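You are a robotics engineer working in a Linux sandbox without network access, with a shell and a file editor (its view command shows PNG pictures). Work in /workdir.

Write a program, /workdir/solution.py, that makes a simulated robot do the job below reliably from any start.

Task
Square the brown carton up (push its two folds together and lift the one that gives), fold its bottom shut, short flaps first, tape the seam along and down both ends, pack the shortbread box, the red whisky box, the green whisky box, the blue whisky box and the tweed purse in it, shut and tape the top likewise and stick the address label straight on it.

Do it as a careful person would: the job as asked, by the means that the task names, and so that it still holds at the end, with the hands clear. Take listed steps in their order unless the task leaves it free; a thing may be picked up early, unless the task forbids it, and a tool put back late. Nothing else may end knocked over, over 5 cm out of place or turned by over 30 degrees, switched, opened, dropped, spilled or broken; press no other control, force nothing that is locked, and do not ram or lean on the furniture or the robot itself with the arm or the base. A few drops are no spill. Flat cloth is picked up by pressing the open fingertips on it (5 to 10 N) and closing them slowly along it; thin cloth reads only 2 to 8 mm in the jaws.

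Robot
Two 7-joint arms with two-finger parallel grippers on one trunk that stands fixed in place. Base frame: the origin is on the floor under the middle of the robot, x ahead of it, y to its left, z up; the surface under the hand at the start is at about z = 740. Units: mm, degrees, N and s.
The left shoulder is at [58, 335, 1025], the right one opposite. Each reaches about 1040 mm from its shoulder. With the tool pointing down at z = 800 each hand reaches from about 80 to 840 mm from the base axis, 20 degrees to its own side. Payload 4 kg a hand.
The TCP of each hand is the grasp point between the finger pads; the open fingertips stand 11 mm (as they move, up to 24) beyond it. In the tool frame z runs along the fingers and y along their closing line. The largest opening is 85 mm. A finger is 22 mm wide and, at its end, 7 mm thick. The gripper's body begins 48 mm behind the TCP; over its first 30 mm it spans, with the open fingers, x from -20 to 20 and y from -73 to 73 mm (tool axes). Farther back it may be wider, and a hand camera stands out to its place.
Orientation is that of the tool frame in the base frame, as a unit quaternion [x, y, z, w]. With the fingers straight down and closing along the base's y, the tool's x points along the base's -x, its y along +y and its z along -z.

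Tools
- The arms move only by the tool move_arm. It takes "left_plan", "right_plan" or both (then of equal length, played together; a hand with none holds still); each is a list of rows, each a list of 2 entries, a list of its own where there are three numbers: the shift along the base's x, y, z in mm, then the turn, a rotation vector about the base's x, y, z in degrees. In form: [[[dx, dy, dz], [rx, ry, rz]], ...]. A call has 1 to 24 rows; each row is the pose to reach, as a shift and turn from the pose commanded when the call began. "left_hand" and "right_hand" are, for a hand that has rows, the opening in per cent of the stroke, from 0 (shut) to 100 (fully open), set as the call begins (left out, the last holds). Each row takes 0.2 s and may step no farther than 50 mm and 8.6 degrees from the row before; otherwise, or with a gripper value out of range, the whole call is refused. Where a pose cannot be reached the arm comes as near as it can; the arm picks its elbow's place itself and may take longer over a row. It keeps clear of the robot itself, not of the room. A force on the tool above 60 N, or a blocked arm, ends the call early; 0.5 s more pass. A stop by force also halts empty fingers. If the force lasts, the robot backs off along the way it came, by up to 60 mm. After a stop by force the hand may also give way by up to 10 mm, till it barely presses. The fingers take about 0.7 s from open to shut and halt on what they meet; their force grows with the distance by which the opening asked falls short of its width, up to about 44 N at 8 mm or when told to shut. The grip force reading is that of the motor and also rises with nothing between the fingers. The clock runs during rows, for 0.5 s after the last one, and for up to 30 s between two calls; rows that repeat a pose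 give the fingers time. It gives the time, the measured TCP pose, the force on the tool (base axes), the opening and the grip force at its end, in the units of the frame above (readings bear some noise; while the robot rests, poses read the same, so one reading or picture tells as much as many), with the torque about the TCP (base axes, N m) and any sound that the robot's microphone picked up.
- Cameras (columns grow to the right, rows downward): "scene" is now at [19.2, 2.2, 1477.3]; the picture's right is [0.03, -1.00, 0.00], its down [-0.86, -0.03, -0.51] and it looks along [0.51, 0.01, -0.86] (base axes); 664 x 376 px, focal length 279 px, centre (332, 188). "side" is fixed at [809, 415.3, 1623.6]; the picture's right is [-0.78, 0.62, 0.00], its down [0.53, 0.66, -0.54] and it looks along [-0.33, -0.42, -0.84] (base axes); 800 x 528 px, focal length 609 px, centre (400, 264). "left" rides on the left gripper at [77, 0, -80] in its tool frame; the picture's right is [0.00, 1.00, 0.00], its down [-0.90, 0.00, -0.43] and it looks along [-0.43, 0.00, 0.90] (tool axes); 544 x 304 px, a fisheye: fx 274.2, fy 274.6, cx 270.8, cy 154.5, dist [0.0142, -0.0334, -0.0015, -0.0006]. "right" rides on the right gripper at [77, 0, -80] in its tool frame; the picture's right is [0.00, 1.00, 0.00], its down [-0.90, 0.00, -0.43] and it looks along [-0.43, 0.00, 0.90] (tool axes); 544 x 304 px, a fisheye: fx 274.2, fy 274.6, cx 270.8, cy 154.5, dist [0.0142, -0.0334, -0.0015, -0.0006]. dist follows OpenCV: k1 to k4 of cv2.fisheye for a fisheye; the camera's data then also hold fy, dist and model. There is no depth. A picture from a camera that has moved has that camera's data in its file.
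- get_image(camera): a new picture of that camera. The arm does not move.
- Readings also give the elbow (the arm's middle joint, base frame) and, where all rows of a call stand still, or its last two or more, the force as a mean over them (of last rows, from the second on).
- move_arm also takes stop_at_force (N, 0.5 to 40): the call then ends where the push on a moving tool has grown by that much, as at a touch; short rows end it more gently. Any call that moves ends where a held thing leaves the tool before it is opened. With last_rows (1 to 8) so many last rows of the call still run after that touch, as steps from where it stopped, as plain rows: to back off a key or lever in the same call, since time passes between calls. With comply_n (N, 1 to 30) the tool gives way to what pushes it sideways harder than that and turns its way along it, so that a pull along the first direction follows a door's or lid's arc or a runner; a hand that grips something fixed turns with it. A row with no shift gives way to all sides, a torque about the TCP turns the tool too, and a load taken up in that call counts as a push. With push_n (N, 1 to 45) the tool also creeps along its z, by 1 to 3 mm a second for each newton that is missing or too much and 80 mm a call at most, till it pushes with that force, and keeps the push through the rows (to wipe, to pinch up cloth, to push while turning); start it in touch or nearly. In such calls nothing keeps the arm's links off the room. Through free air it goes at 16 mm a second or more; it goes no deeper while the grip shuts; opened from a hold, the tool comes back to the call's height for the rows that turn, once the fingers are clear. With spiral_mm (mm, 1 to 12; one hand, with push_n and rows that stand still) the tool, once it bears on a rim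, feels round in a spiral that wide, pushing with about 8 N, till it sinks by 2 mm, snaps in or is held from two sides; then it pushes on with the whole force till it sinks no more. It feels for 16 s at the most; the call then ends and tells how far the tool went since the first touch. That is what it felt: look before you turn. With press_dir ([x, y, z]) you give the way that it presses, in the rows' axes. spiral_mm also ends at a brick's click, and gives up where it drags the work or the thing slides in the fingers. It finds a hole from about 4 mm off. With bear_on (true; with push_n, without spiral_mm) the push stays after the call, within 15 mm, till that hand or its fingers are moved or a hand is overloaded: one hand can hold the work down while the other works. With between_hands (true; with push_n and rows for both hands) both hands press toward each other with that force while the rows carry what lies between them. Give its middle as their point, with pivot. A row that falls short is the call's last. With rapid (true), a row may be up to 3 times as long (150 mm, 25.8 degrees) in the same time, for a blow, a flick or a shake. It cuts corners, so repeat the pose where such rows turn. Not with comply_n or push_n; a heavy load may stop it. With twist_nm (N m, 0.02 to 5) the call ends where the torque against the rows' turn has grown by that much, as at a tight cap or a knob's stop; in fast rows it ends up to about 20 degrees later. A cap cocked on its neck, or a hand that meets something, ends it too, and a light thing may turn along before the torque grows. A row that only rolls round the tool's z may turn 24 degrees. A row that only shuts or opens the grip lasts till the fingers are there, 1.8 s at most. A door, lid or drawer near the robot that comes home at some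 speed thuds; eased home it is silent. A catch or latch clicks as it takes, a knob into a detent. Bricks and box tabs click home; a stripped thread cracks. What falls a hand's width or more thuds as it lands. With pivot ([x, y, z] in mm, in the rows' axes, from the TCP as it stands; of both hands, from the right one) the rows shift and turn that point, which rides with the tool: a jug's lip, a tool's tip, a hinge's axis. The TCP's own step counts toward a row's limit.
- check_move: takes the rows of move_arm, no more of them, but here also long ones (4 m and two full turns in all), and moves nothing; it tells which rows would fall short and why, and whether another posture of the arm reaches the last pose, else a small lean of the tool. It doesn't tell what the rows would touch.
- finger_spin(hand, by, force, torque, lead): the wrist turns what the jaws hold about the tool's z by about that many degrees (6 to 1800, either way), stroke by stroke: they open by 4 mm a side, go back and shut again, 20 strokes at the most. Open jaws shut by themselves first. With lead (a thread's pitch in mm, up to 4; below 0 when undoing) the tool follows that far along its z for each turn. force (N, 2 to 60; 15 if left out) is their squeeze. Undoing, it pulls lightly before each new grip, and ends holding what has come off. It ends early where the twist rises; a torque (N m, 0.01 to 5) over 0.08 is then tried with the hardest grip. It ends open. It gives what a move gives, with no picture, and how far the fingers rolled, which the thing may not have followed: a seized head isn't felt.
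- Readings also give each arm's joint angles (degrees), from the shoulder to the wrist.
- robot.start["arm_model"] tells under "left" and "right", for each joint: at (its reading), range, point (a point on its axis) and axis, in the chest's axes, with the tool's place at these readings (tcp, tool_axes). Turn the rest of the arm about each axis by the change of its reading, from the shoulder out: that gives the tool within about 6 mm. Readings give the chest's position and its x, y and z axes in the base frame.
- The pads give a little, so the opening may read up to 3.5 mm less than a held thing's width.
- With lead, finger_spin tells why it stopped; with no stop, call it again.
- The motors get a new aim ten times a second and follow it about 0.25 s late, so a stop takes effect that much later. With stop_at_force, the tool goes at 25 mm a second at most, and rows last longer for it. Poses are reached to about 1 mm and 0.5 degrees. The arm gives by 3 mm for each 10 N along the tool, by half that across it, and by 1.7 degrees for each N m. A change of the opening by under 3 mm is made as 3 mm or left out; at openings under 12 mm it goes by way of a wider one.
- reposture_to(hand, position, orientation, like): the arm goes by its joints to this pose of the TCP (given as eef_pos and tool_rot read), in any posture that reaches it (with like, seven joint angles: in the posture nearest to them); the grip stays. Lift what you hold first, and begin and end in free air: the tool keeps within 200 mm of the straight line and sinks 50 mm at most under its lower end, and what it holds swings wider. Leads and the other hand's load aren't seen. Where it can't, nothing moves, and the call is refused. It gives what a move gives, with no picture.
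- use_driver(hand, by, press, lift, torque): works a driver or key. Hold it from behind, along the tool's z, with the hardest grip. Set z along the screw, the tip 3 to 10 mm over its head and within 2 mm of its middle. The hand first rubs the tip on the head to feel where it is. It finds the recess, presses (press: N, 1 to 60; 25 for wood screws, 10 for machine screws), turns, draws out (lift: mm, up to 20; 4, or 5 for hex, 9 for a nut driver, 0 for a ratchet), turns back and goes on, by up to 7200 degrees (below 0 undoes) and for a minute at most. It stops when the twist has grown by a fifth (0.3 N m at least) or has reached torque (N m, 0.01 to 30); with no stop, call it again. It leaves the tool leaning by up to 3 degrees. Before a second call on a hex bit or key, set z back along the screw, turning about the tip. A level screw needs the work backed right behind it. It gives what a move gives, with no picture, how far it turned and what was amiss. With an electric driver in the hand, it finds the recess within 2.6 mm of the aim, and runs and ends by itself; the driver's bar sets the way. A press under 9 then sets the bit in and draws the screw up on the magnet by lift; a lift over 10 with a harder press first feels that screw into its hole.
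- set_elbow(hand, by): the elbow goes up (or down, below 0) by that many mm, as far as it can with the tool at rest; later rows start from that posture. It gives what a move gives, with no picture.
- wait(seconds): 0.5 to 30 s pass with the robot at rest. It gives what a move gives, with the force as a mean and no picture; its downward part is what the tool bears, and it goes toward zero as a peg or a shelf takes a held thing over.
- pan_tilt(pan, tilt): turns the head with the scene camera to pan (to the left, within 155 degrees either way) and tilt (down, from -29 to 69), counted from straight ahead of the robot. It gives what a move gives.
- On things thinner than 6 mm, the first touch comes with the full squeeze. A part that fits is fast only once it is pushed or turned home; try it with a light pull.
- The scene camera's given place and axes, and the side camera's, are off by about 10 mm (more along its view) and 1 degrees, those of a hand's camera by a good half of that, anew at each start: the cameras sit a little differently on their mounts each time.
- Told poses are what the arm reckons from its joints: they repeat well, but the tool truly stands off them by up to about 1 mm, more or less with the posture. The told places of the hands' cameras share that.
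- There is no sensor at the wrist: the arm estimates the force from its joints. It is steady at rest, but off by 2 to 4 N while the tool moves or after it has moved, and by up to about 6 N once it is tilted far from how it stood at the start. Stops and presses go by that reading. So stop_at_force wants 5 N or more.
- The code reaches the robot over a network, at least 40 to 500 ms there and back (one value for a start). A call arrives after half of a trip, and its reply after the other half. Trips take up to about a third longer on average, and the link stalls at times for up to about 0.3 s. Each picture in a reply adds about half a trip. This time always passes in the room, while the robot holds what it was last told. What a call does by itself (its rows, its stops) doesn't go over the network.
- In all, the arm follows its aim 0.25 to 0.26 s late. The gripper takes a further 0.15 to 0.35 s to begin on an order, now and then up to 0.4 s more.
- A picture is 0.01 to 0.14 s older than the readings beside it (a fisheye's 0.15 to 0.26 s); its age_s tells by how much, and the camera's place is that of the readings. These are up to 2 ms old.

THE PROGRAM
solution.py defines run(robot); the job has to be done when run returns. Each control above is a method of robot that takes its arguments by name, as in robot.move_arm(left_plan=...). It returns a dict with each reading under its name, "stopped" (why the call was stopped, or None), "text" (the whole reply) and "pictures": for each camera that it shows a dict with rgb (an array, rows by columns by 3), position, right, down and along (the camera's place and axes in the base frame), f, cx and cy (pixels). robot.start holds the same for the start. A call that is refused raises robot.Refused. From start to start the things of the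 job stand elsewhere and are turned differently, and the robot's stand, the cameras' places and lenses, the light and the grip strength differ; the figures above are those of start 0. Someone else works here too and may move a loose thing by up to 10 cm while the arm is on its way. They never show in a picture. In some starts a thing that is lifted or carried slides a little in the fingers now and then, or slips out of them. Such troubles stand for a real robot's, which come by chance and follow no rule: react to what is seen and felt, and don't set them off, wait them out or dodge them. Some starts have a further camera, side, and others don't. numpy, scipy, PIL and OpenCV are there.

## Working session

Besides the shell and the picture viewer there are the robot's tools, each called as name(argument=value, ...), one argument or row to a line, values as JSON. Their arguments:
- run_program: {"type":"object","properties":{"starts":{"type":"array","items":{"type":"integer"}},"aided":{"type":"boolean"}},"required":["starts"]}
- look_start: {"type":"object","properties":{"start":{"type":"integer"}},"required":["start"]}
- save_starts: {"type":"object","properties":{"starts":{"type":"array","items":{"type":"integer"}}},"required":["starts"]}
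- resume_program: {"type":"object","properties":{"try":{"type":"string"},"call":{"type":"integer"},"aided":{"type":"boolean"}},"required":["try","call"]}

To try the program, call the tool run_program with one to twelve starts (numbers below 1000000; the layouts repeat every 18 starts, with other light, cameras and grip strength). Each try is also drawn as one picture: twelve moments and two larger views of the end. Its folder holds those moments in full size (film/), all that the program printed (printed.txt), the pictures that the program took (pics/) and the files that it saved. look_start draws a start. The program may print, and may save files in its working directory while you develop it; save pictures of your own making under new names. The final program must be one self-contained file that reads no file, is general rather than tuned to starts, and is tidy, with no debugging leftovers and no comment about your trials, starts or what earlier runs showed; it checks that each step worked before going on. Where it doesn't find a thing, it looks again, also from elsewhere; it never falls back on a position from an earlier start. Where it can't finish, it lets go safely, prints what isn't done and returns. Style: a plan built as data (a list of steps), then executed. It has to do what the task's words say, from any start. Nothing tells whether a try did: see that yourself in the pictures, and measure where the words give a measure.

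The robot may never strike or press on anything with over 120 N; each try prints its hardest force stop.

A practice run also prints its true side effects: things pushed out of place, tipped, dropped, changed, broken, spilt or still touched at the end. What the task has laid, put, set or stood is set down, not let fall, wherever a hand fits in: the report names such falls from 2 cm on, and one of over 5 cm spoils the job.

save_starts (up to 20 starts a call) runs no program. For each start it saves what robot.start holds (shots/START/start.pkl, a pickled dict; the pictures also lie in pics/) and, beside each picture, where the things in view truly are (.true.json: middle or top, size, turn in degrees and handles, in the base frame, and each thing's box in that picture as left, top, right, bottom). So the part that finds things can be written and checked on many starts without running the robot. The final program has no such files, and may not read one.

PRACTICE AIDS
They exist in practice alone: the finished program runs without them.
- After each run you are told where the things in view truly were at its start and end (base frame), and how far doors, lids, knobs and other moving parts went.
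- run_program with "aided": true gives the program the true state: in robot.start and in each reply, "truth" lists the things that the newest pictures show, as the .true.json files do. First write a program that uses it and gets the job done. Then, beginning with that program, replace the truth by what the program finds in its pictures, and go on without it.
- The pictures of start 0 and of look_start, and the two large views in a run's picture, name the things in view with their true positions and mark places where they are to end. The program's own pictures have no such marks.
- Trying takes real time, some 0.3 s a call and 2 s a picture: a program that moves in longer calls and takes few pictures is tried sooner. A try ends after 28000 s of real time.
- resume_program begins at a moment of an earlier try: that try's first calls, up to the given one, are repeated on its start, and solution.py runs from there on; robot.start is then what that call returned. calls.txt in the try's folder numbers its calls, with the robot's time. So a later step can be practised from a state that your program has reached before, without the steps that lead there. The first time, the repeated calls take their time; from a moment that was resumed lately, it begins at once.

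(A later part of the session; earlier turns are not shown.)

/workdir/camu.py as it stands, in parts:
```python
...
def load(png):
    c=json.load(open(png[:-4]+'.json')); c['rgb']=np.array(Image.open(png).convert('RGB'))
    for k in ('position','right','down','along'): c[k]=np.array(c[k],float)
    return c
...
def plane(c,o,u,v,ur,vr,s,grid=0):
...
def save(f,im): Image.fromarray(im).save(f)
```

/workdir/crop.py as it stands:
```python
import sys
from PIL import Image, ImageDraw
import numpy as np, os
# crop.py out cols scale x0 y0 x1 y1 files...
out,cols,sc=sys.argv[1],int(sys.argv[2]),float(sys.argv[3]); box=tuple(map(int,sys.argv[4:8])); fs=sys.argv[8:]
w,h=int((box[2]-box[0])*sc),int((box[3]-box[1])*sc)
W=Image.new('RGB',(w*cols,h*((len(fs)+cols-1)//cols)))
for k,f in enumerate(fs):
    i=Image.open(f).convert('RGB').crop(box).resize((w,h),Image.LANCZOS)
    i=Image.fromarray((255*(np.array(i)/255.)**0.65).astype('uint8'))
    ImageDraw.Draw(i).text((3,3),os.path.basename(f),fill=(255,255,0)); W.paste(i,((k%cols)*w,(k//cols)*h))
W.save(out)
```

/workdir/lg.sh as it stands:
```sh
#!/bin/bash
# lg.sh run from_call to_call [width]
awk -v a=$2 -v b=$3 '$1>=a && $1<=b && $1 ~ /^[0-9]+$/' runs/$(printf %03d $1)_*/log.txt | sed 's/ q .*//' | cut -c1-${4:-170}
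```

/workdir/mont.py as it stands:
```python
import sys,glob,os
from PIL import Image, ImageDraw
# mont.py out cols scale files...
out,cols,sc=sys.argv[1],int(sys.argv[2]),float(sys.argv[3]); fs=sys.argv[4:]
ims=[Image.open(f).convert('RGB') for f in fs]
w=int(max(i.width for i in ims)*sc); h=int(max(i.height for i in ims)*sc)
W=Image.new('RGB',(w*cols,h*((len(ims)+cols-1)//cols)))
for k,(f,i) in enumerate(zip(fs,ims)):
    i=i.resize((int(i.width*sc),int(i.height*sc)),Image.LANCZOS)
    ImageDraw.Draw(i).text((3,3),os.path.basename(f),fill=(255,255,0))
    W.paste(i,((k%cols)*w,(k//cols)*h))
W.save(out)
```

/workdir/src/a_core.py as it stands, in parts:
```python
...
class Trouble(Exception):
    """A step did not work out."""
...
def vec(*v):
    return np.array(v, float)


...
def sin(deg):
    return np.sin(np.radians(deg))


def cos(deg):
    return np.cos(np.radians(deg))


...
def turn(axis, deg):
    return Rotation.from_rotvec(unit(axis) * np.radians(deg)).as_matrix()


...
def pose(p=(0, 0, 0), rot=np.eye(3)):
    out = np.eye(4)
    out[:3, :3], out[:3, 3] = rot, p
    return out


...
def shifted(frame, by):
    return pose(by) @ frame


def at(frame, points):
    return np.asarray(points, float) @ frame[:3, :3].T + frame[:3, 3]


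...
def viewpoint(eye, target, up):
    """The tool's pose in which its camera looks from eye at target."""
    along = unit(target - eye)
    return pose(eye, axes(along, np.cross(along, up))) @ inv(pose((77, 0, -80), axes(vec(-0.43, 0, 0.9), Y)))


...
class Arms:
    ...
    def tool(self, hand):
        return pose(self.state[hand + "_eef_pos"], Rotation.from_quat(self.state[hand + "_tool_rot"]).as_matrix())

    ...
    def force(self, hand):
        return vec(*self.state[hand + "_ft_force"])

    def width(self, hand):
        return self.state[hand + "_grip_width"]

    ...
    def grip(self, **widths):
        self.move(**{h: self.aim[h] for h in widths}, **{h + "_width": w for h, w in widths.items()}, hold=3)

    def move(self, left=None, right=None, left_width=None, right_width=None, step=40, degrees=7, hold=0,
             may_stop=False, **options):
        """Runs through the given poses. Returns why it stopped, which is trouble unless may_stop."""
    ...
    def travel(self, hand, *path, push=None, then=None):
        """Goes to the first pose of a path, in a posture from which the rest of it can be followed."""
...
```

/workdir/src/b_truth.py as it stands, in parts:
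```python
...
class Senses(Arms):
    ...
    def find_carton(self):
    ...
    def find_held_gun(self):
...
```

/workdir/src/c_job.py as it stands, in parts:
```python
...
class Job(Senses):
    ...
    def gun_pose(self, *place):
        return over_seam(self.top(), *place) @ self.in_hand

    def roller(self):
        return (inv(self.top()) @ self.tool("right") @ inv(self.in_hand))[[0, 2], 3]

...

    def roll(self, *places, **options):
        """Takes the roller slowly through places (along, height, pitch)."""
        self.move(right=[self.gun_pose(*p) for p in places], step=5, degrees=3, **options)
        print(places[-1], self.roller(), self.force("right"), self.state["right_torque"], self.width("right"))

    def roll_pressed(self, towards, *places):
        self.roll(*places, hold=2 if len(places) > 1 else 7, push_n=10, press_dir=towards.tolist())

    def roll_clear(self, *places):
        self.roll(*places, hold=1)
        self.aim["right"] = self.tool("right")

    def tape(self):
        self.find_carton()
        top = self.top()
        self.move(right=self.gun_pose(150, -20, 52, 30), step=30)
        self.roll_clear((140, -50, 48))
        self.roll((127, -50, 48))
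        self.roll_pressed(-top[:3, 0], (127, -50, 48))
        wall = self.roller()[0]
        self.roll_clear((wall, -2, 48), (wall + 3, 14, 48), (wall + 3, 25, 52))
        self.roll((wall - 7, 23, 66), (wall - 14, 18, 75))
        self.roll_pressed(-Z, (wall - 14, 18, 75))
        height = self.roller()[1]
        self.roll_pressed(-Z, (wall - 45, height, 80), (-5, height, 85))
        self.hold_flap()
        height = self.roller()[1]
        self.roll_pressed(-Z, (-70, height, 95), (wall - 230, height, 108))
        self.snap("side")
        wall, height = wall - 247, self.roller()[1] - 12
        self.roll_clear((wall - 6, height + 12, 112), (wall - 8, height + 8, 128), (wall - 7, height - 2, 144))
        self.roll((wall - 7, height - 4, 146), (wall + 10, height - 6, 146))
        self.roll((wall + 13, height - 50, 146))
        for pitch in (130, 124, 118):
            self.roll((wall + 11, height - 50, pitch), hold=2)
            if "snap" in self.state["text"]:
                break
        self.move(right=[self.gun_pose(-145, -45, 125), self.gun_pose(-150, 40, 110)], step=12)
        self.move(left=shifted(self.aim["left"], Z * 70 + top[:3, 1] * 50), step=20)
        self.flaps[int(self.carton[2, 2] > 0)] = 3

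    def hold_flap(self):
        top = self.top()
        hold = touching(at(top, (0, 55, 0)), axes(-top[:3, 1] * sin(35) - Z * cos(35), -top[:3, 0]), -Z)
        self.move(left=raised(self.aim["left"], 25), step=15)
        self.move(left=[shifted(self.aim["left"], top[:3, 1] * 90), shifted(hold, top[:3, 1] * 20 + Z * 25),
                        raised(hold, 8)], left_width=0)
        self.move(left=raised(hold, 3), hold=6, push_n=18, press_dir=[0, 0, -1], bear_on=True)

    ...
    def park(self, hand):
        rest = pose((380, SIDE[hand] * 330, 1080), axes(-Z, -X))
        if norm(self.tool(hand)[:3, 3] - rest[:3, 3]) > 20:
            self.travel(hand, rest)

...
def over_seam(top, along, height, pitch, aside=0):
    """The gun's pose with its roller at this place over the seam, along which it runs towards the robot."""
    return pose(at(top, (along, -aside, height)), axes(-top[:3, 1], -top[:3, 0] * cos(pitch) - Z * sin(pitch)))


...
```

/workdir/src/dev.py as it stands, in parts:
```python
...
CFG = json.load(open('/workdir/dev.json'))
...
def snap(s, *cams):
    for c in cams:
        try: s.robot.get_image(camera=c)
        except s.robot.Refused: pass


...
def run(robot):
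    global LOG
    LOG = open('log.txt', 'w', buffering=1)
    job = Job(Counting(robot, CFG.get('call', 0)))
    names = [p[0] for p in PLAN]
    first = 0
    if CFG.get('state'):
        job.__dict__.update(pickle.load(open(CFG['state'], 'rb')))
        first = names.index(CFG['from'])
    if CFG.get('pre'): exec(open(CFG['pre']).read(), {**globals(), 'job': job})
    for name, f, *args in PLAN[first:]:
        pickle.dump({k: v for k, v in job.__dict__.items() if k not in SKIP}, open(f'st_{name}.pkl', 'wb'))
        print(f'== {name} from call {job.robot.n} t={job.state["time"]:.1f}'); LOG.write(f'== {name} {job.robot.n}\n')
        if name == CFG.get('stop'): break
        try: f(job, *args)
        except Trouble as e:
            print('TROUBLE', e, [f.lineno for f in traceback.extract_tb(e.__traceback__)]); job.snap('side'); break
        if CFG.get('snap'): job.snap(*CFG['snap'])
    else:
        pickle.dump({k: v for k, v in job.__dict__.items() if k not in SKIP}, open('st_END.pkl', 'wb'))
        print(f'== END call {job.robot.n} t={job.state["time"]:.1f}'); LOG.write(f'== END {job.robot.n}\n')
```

resume_program(
  try="044_start0",
  call=309,
  aided=true,
)

```text
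start 0: the program ran to its end; ended at 924 s after 54 calls; force stops 0; side effects: none; picture: runs/046_start0/film.png
truly, at the start (base frame, mm): brown carton middle [483.0, -17.0, 742.0], turned -86.0 degrees; shortbread box middle [566.0, 215.0, 758.0], turned -105.0 degrees; brown carton inside top [439.0, -21.0, 818.0], turned -86.0 degrees; whisky box middle [333.0, 197.0, 758.0], turned 94.0 degrees; whisky box middle [403.0, 183.0, 758.0], turned -85.0 degrees; whisky box middle [678.0, 57.0, 758.0], turned -149.0 degrees; tweed purse middle [722.0, 212.0, 752.0], turned 54.0 degrees; address label middle [710.0, -386.0, 815.0], turned -101.0 degrees; brown carton back bottom flap middle [406.0, -173.0, 751.0], turned to 0.0 degrees (shut 90.0, open 0.0); brown carton back wall middle [495.0, -167.0, 751.0], turned to 178.0 degrees (shut 90.0, open 0.0); blue connector middle [495.0, 341.0, 748.0], turned 176.0 degrees; red connector middle [445.0, 344.0, 748.0], turned 176.0 degrees; white connector middle [395.0, 347.0, 748.0], turned 176.0 degrees; brown carton back top flap middle [583.0, -160.0, 751.0], turned to 0.0 degrees (shut 90.0, open 0.0); yellow connector middle [348.0, 350.0, 748.0], turned 176.0 degrees; red tape gun middle [486.0, -361.0, 769.0], turned -9.0 degrees
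truly, at the end (base frame, mm): brown carton middle [567.0, 185.0, 792.0], turned -50.0 degrees; shortbread box middle [456.0, 196.0, 765.0], turned 41.0 degrees; brown carton inside top [508.0, 136.0, 748.0], turned -50.0 degrees; whisky box middle [497.0, 147.0, 761.0], turned -140.0 degrees; whisky box middle [533.0, 106.0, 765.0], turned -140.0 degrees; whisky box middle [484.0, 162.0, 799.0], turned 41.0 degrees; tweed purse middle [526.0, 112.0, 795.0], turned -139.0 degrees; address label middle [710.0, -386.0, 815.0], turned -101.0 degrees; brown carton front top flap middle [537.0, 160.0, 843.0], turned to 90.3 degrees (shut 90.0, open 0.0); red tape gun middle [487.0, -360.0, 769.0], turned -9.0 degrees; oak stave middle [458.0, -487.0, 815.0], turned -4.0 degrees; oak stave middle [522.0, -491.0, 815.0], turned -4.0 degrees; brown carton right top flap middle [555.0, 80.0, 839.0], turned to 90.0 degrees (shut 90.0, open 0.0); brown carton left top flap middle [459.0, 192.0, 839.0], turned to 90.0 degrees (shut 90.0, open 0.0); oak stave middle [455.0, -524.0, 815.0], turned -4.0 degrees; brown carton back top flap middle [477.0, 113.0, 843.0], turned to 90.3 degrees (shut 90.0, open 0.0)
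truly, parts that move: brown carton back bottom flap turns from 90 (shut) to 0 (open) degrees: 0 at the start, 0 to 90.1 on the way, 90 at the end; brown carton back wall turns from 90 (shut) to 0 (open) degrees: 178 at the start, 89.1 to 178 on the way, 89.1 at the end; brown carton back top flap turns from 90 (shut) to 0 (open) degrees: 0 at the start, -27.5 to 90.3 on the way, 90.3 at the end; brown carton front top flap turns from 90 (shut) to 0 (open) degrees: -20.3 at the start, -20.3 to 90.3 on the way, 90.3 at the end; brown carton front bottom flap turns from 90 (shut) to 0 (open) degrees: 90.1 at the start, 90 to 90.1 on the way, 90 at the end; brown carton left top flap turns from 90 (shut) to 0 (open) degrees: 0.7 at the start, 0.7 to 90.9 on the way, 90 at the end; brown carton right top flap turns from 90 (shut) to 0 (open) degrees: 0.1 at the start, 0.1 to 94 on the way, 90 at the end; brown carton left wall turns from 90 (shut) to 0 (open) degrees: 90.9 at the start, 90.9 to 90.9 on the way, 90.9 at the end
== gun2 from call 309 t=794.9
carton off [2. 2.] 0.0
{6: 32, 16: 21, 26: 14, 36: 3}
== ready2 from call 318 t=819.4
carton off [0. 0.] 0.0
held gun [ 2.6 -3.5 -0.5] [-0.6  0.7  0.6 -0. ]
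== tape2 from call 328 t=842.5
carton off [0. 0.] 0.0
(140, -50, 48) [138.6 -48.3] [ 2.5 -2.7 -1.9] [-0.16, -0.27, 0.5] 22.0
(127, -50, 48) [127. -50.] [ 3.9 -3.  -2.3] [-0.21, -0.38, 0.83] 22.0
332 ['heard: rip']
(127, -50, 48) [123.2 -51.6] [ 6.8 -6.1 -0.7] [-0.36, -0.37, 0.66] 22.0
333 ['heard: rip']
(np.float64(126.2063954502201), 25, 52) [121.4  26.9] [ 2.5 -2.5 -3.4] [0.13, -0.21, 0.41] 22.0
(np.float64(109.2063954502201), 18, 75) [107.7  17. ] [ 3.7 -5.  -1.6] [-0.21, -0.02, 0.91] 22.0
335 ['heard: rip']
(np.float64(109.2063954502201), 18, 75) [108.7   9.4] [ 3.7 -5.2  6.9] [0.05, 0.21, 0.7] 22.0
336 ['heard: rip, rip, rip']
337 ['heard: rip']
(-5, np.float64(9.410031279493126), 85) [-4.1  9.5] [ 4.1 -2.9  6.4] [0.07, -0.08, 0.78] 22.0
338 ['stopped in row 2 (left hand): the held thing left the tool']
342 ['heard: rip, rip, rip, rip']
343 ['heard: rip']
(np.float64(-106.7936045497799), np.float64(10.091719025890285), 108) [-105.1    9.1] [ 5.  -4.8  4.9] [-0.13, -0.4, 0.97] 22.0
346 ['the left upper arm leant on something, up to 8 N']
(np.float64(-130.7936045497799), np.float64(-4.874906716522503), 144) [-131.6   -4. ] [ 2.8 -3.7 -1.3] [-0.13, 0.01, 0.79] 22.0
347 ['heard: rip']
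(np.float64(-113.7936045497799), np.float64(-8.874906716522503), 146) [-123.6  -11.1] [-2.5  3.8 -1.4] [0.72, 0.76, 0.38] 22.0
348 ['heard: rip, snap, rip']
(np.float64(-110.7936045497799), np.float64(-52.8749067165225), 146) [-114.5  -53.9] [-3.5  5.8  0.2] [0.86, 0.91, 0.44] 23.6
349 ['heard: snap']
(np.float64(-112.7936045497799), np.float64(-52.8749067165225), 130) [-114.   -52.9] [-4.3  4.2 -2.1] [0.73, 0.89, 0.28] 24.0
== back2 from call 353 t=905.5
== END call 362 t=923.2
```

```bash
cd /workdir && P=runs/046_start0/pics; ls $P/*.png | xargs -n1 basename | tr '\n' ' '; python crop.py v/m1.png 1 3 330 200 600 440 $(ls $P/*_side.png | tail -1);  python crop.py v/m2.png 1 4.5 200 90 380 250 $(ls $P/*_scene.png | tail -1); python mont.py v/m.png 2 1 v/m1.png v/m2.png
```

```text
374_side.png 375_scene.png 384_scene.png 385_side.png 386_scene.png 402_side.png 411_side.png 412_scene.png 420_side.png 421_scene.png 
```

View /workdir/v/m.png

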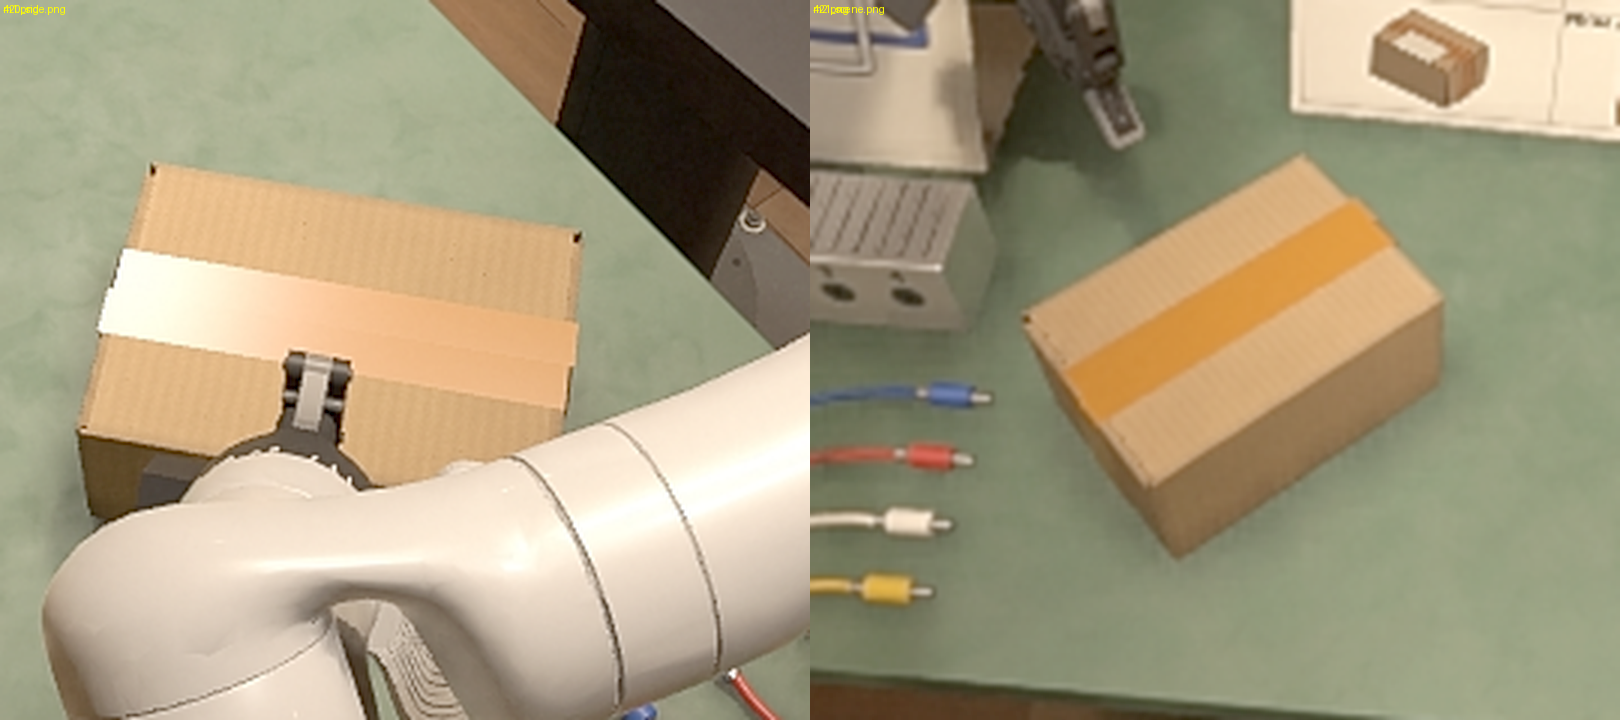

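```bash
cd /workdir
./lg.sh 46 341 352 250 | sed 's/Bw[0-9]* //; s/Lw[0-9]* //; s/Rw[0-9]* //'
cat > pre.py <<'E'
top=job.top()
job.park("left")
for eye,tg in (((-300,0,120),(-113,0,-40)),):
    job.travel("left", viewpoint(at(top,eye),at(top,tg),Z)); job.snap("left")
job.park("left")
job.travel("right", viewpoint(at(top,(300,0,120)),at(top,(113,0,-40)),Z)); job.snap("right")
L=vec(710,-386,815)
job.grip(right=85)
for eye in ((560,-330,960),(520,-250,860),(660,-200,880)):
    try: job.travel("right", viewpoint(vec(*eye),L,Z)); job.snap("right")
    except Trouble as e: print(eye,e)
E
python mk.py '46:END>back2' stop=back2 pre=/workdir/pre.py
```

```text
341 l559,181,865 F-2,0,17 w0 r531,100,1035 F4,-2,-2 w22 Bt90 C[565,186,792]y-51t90 Ft90 G[542,92,993]y129t90 Lt90 Rt90 
342 l559,181,865 F-2,0,17 w0 r458,192,1041 F5,-4,6 w22 Bt90 C[565,186,792]y-51t90 Ft90 G[475,176,1004]y-48t90 Lt90 Rt90 ['heard: rip, rip, rip, rip']
343 l559,181,865 F-2,0,17 w0 r421,236,1040 F5,-5,5 w22 Bt90 C[565,186,792]y-51t90 Ft90 G[442,215,1007]y-52t90 Lt90 Rt90 ['heard: rip']
345 l559,181,865 F-2,0,17 w0 r355,317,995 F3,-3,-2 w22 Bt90 C[565,186,792]y-51t90 Ft90 G[383,287,979]y-52t89 Lt90 Rt90 
346 l559,181,865 F-3,0,19 w0 r340,337,978 F3,-4,-1 w22 Bt90 C[565,186,792]y-51t90 Ft90 G[371,305,968]y-50t90 Lt90 Rt90 ['the left upper arm leant on something, up to 8 N']
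347 l560,180,865 F-1,-1,18 w0 r344,330,970 F-2,4,-1 w22 Bt90 C[566,185,792]y-50t90 Ft90 G[373,298,960]y-51t90 Lt90 Rt90 ['heard: rip']
348 l560,179,865 F0,-1,17 w0 r348,325,925 F-4,6,0 w24 Bt90 C[567,185,792]y-50t90 Ft90 G[378,294,912]y-51t90 Lt90 Rt90 ['heard: rip, snap, rip']
349 l560,179,865 F0,-1,17 w0 r375,294,956 F-4,4,-2 w24 Bt90 C[567,185,792]y-50t90 Ft90 G[401,267,932]y-51t90 Lt90 Rt90 ['heard: snap']
350 l560,179,865 F0,-1,18 w0 r396,272,1068 F3,-3,-2 w22 Bt90 C[567,185,792]y-50t90 Ft90 G[417,249,1037]y-52t90 Lt90 Rt90 
351 l598,212,925 F0,-1,0 w0 r395,272,1068 F3,-2,-2 w22 Bt90 C[567,185,792]y-50t90 Ft90 G[417,250,1036]y-52t90 Lt90 Rt90 
resume 046_start0 360
```

resume_program(
  try="046_start0",
  call=360,
  aided=true,
)

```text
start 0: the program crashed; ended at 948 s after 8 calls; force stops 0; side effects: none; picture: runs/047_start0/film.png
truly, at the start (base frame, mm): brown carton middle [483.0, -17.0, 742.0], turned -86.0 degrees; shortbread box middle [566.0, 215.0, 758.0], turned -105.0 degrees; brown carton inside top [439.0, -21.0, 818.0], turned -86.0 degrees; whisky box middle [333.0, 197.0, 758.0], turned 94.0 degrees; whisky box middle [403.0, 183.0, 758.0], turned -85.0 degrees; whisky box middle [678.0, 57.0, 758.0], turned -149.0 degrees; tweed purse middle [722.0, 212.0, 752.0], turned 54.0 degrees; address label middle [710.0, -386.0, 815.0], turned -101.0 degrees; brown carton back bottom flap middle [406.0, -173.0, 751.0], turned to 0.0 degrees (shut 90.0, open 0.0); brown carton back wall middle [495.0, -167.0, 751.0], turned to 178.0 degrees (shut 90.0, open 0.0); blue connector middle [495.0, 341.0, 748.0], turned 176.0 degrees; red connector middle [445.0, 344.0, 748.0], turned 176.0 degrees; white connector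 middle [395.0, 347.0, 748.0], turned 176.0 degrees; brown carton back top flap middle [583.0, -160.0, 751.0], turned to 0.0 degrees (shut 90.0, open 0.0); yellow connector middle [348.0, 350.0, 748.0], turned 176.0 degrees; red tape gun middle [486.0, -361.0, 769.0], turned -9.0 degrees
truly, at the end (base frame, mm): brown carton middle [567.0, 186.0, 792.0], turned -50.0 degrees; address label middle [710.0, -386.0, 815.0], turned -101.0 degrees; red tape gun middle [487.0, -361.0, 769.0], turned -9.0 degrees; oak stave middle [458.0, -487.0, 815.0], turned -4.0 degrees; oak stave middle [522.0, -491.0, 815.0], turned -4.0 degrees; oak stave middle [455.0, -524.0, 815.0], turned -4.0 degrees; oak stave middle [519.0, -528.0, 815.0], turned -4.0 degrees; oak stave middle [453.0, -561.0, 815.0], turned -4.0 degrees; oak stave middle [517.0, -565.0, 815.0], turned -4.0 degrees; small hoop middle [339.0, -515.0, 747.0], turned 86.0 degrees; oak stave middle [451.0, -598.0, 815.0], turned -4.0 degrees; oak stave middle [515.0, -602.0, 815.0], turned -4.0 degrees; oak stave middle [449.0, -635.0, 815.0], turned -4.0 degrees; oak stave middle [512.0, -639.0, 815.0], turned -4.0 degrees; brown carton left top flap middle [459.0, 193.0, 839.0], turned to 89.7 degrees (shut 90.0, open 0.0); marked tap stave middle [446.0, -672.0, 815.0], turned -4.0 degrees
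truly, parts that move: brown carton back bottom flap turns from 90 (shut) to 0 (open) degrees: 0 at the start, 0 to 0 on the way, 0 at the end; brown carton back wall turns from 90 (shut) to 0 (open) degrees: 178 at the start, 89.1 to 178 on the way, 89.1 at the end; brown carton back top flap turns from 90 (shut) to 0 (open) degrees: 0 at the start, 0 to 90.3 on the way, 90 at the end; brown carton front top flap turns from 90 (shut) to 0 (open) degrees: 51.7 at the start, 51.7 to 90.3 on the way, 89.9 at the end; brown carton left top flap turns from 90 (shut) to 0 (open) degrees: 87.8 at the start, 87.8 to 90 on the way, 89.7 at the end; brown carton right top flap turns from 90 (shut) to 0 (open) degrees: 87.8 at the start, 87.8 to 90 on the way, 89.7 at the end; brown carton right wall turns from 90 (shut) to 0 (open) degrees: 90.9 at the start, 90.9 to 90.9 on the way, 90.9 at the end; brown carton left wall turns from 90 (shut) to 0 (open) degrees: 90.9 at the start, 90.9 to 90.9 on the way, 90.9 at the end
Traceback (most recent call last):
  File "solution.py", line 1030, in run
    if CFG.get('pre'): exec(open(CFG['pre']).read(), {**globals(), 'job': job})
                       ~~~~^^^^^^^^^^^^^^^^^^^^^^^^^^^^^^^^^^^^^^^^^^^^^^^^^^^^
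  File "<string>", line 6, in <module>
  File "solution.py", line 405, in travel
    raise Trouble(f"the {hand} arm finds no way")
<run_path>.Trouble: the right arm finds no way
```

```bash
cd /workdir && P=runs/047_start0/pics; python crop.py v/m.png 2 1.5 0 0 544 304 $P/*.png
```

```text
(no output)
```

View /workdir/v/m.png

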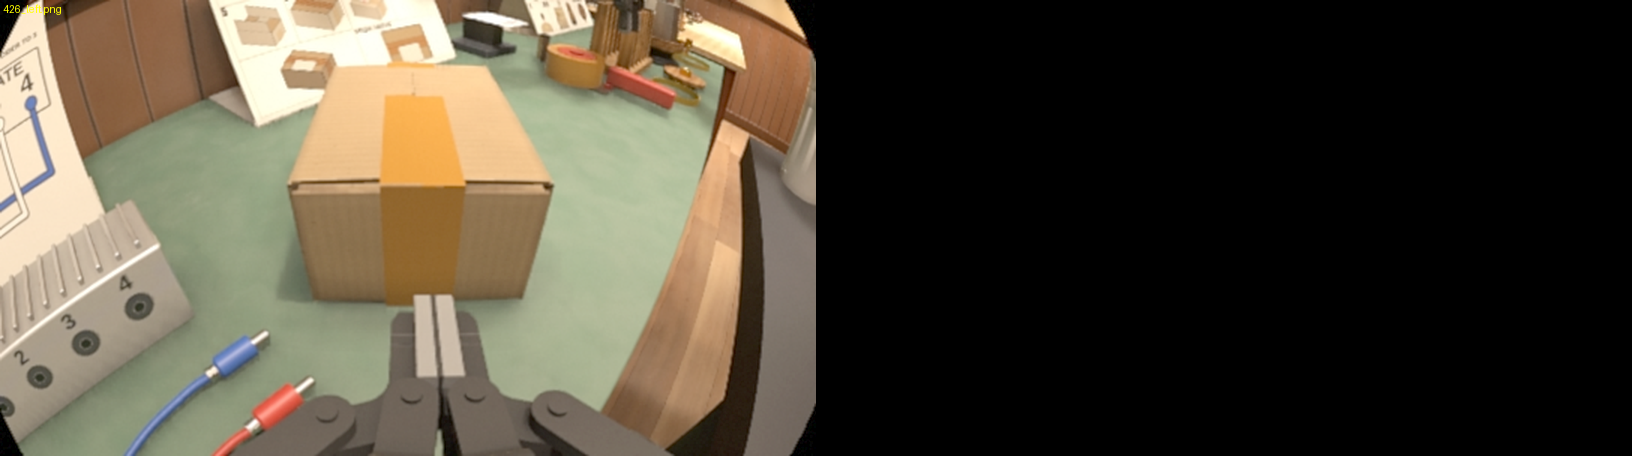

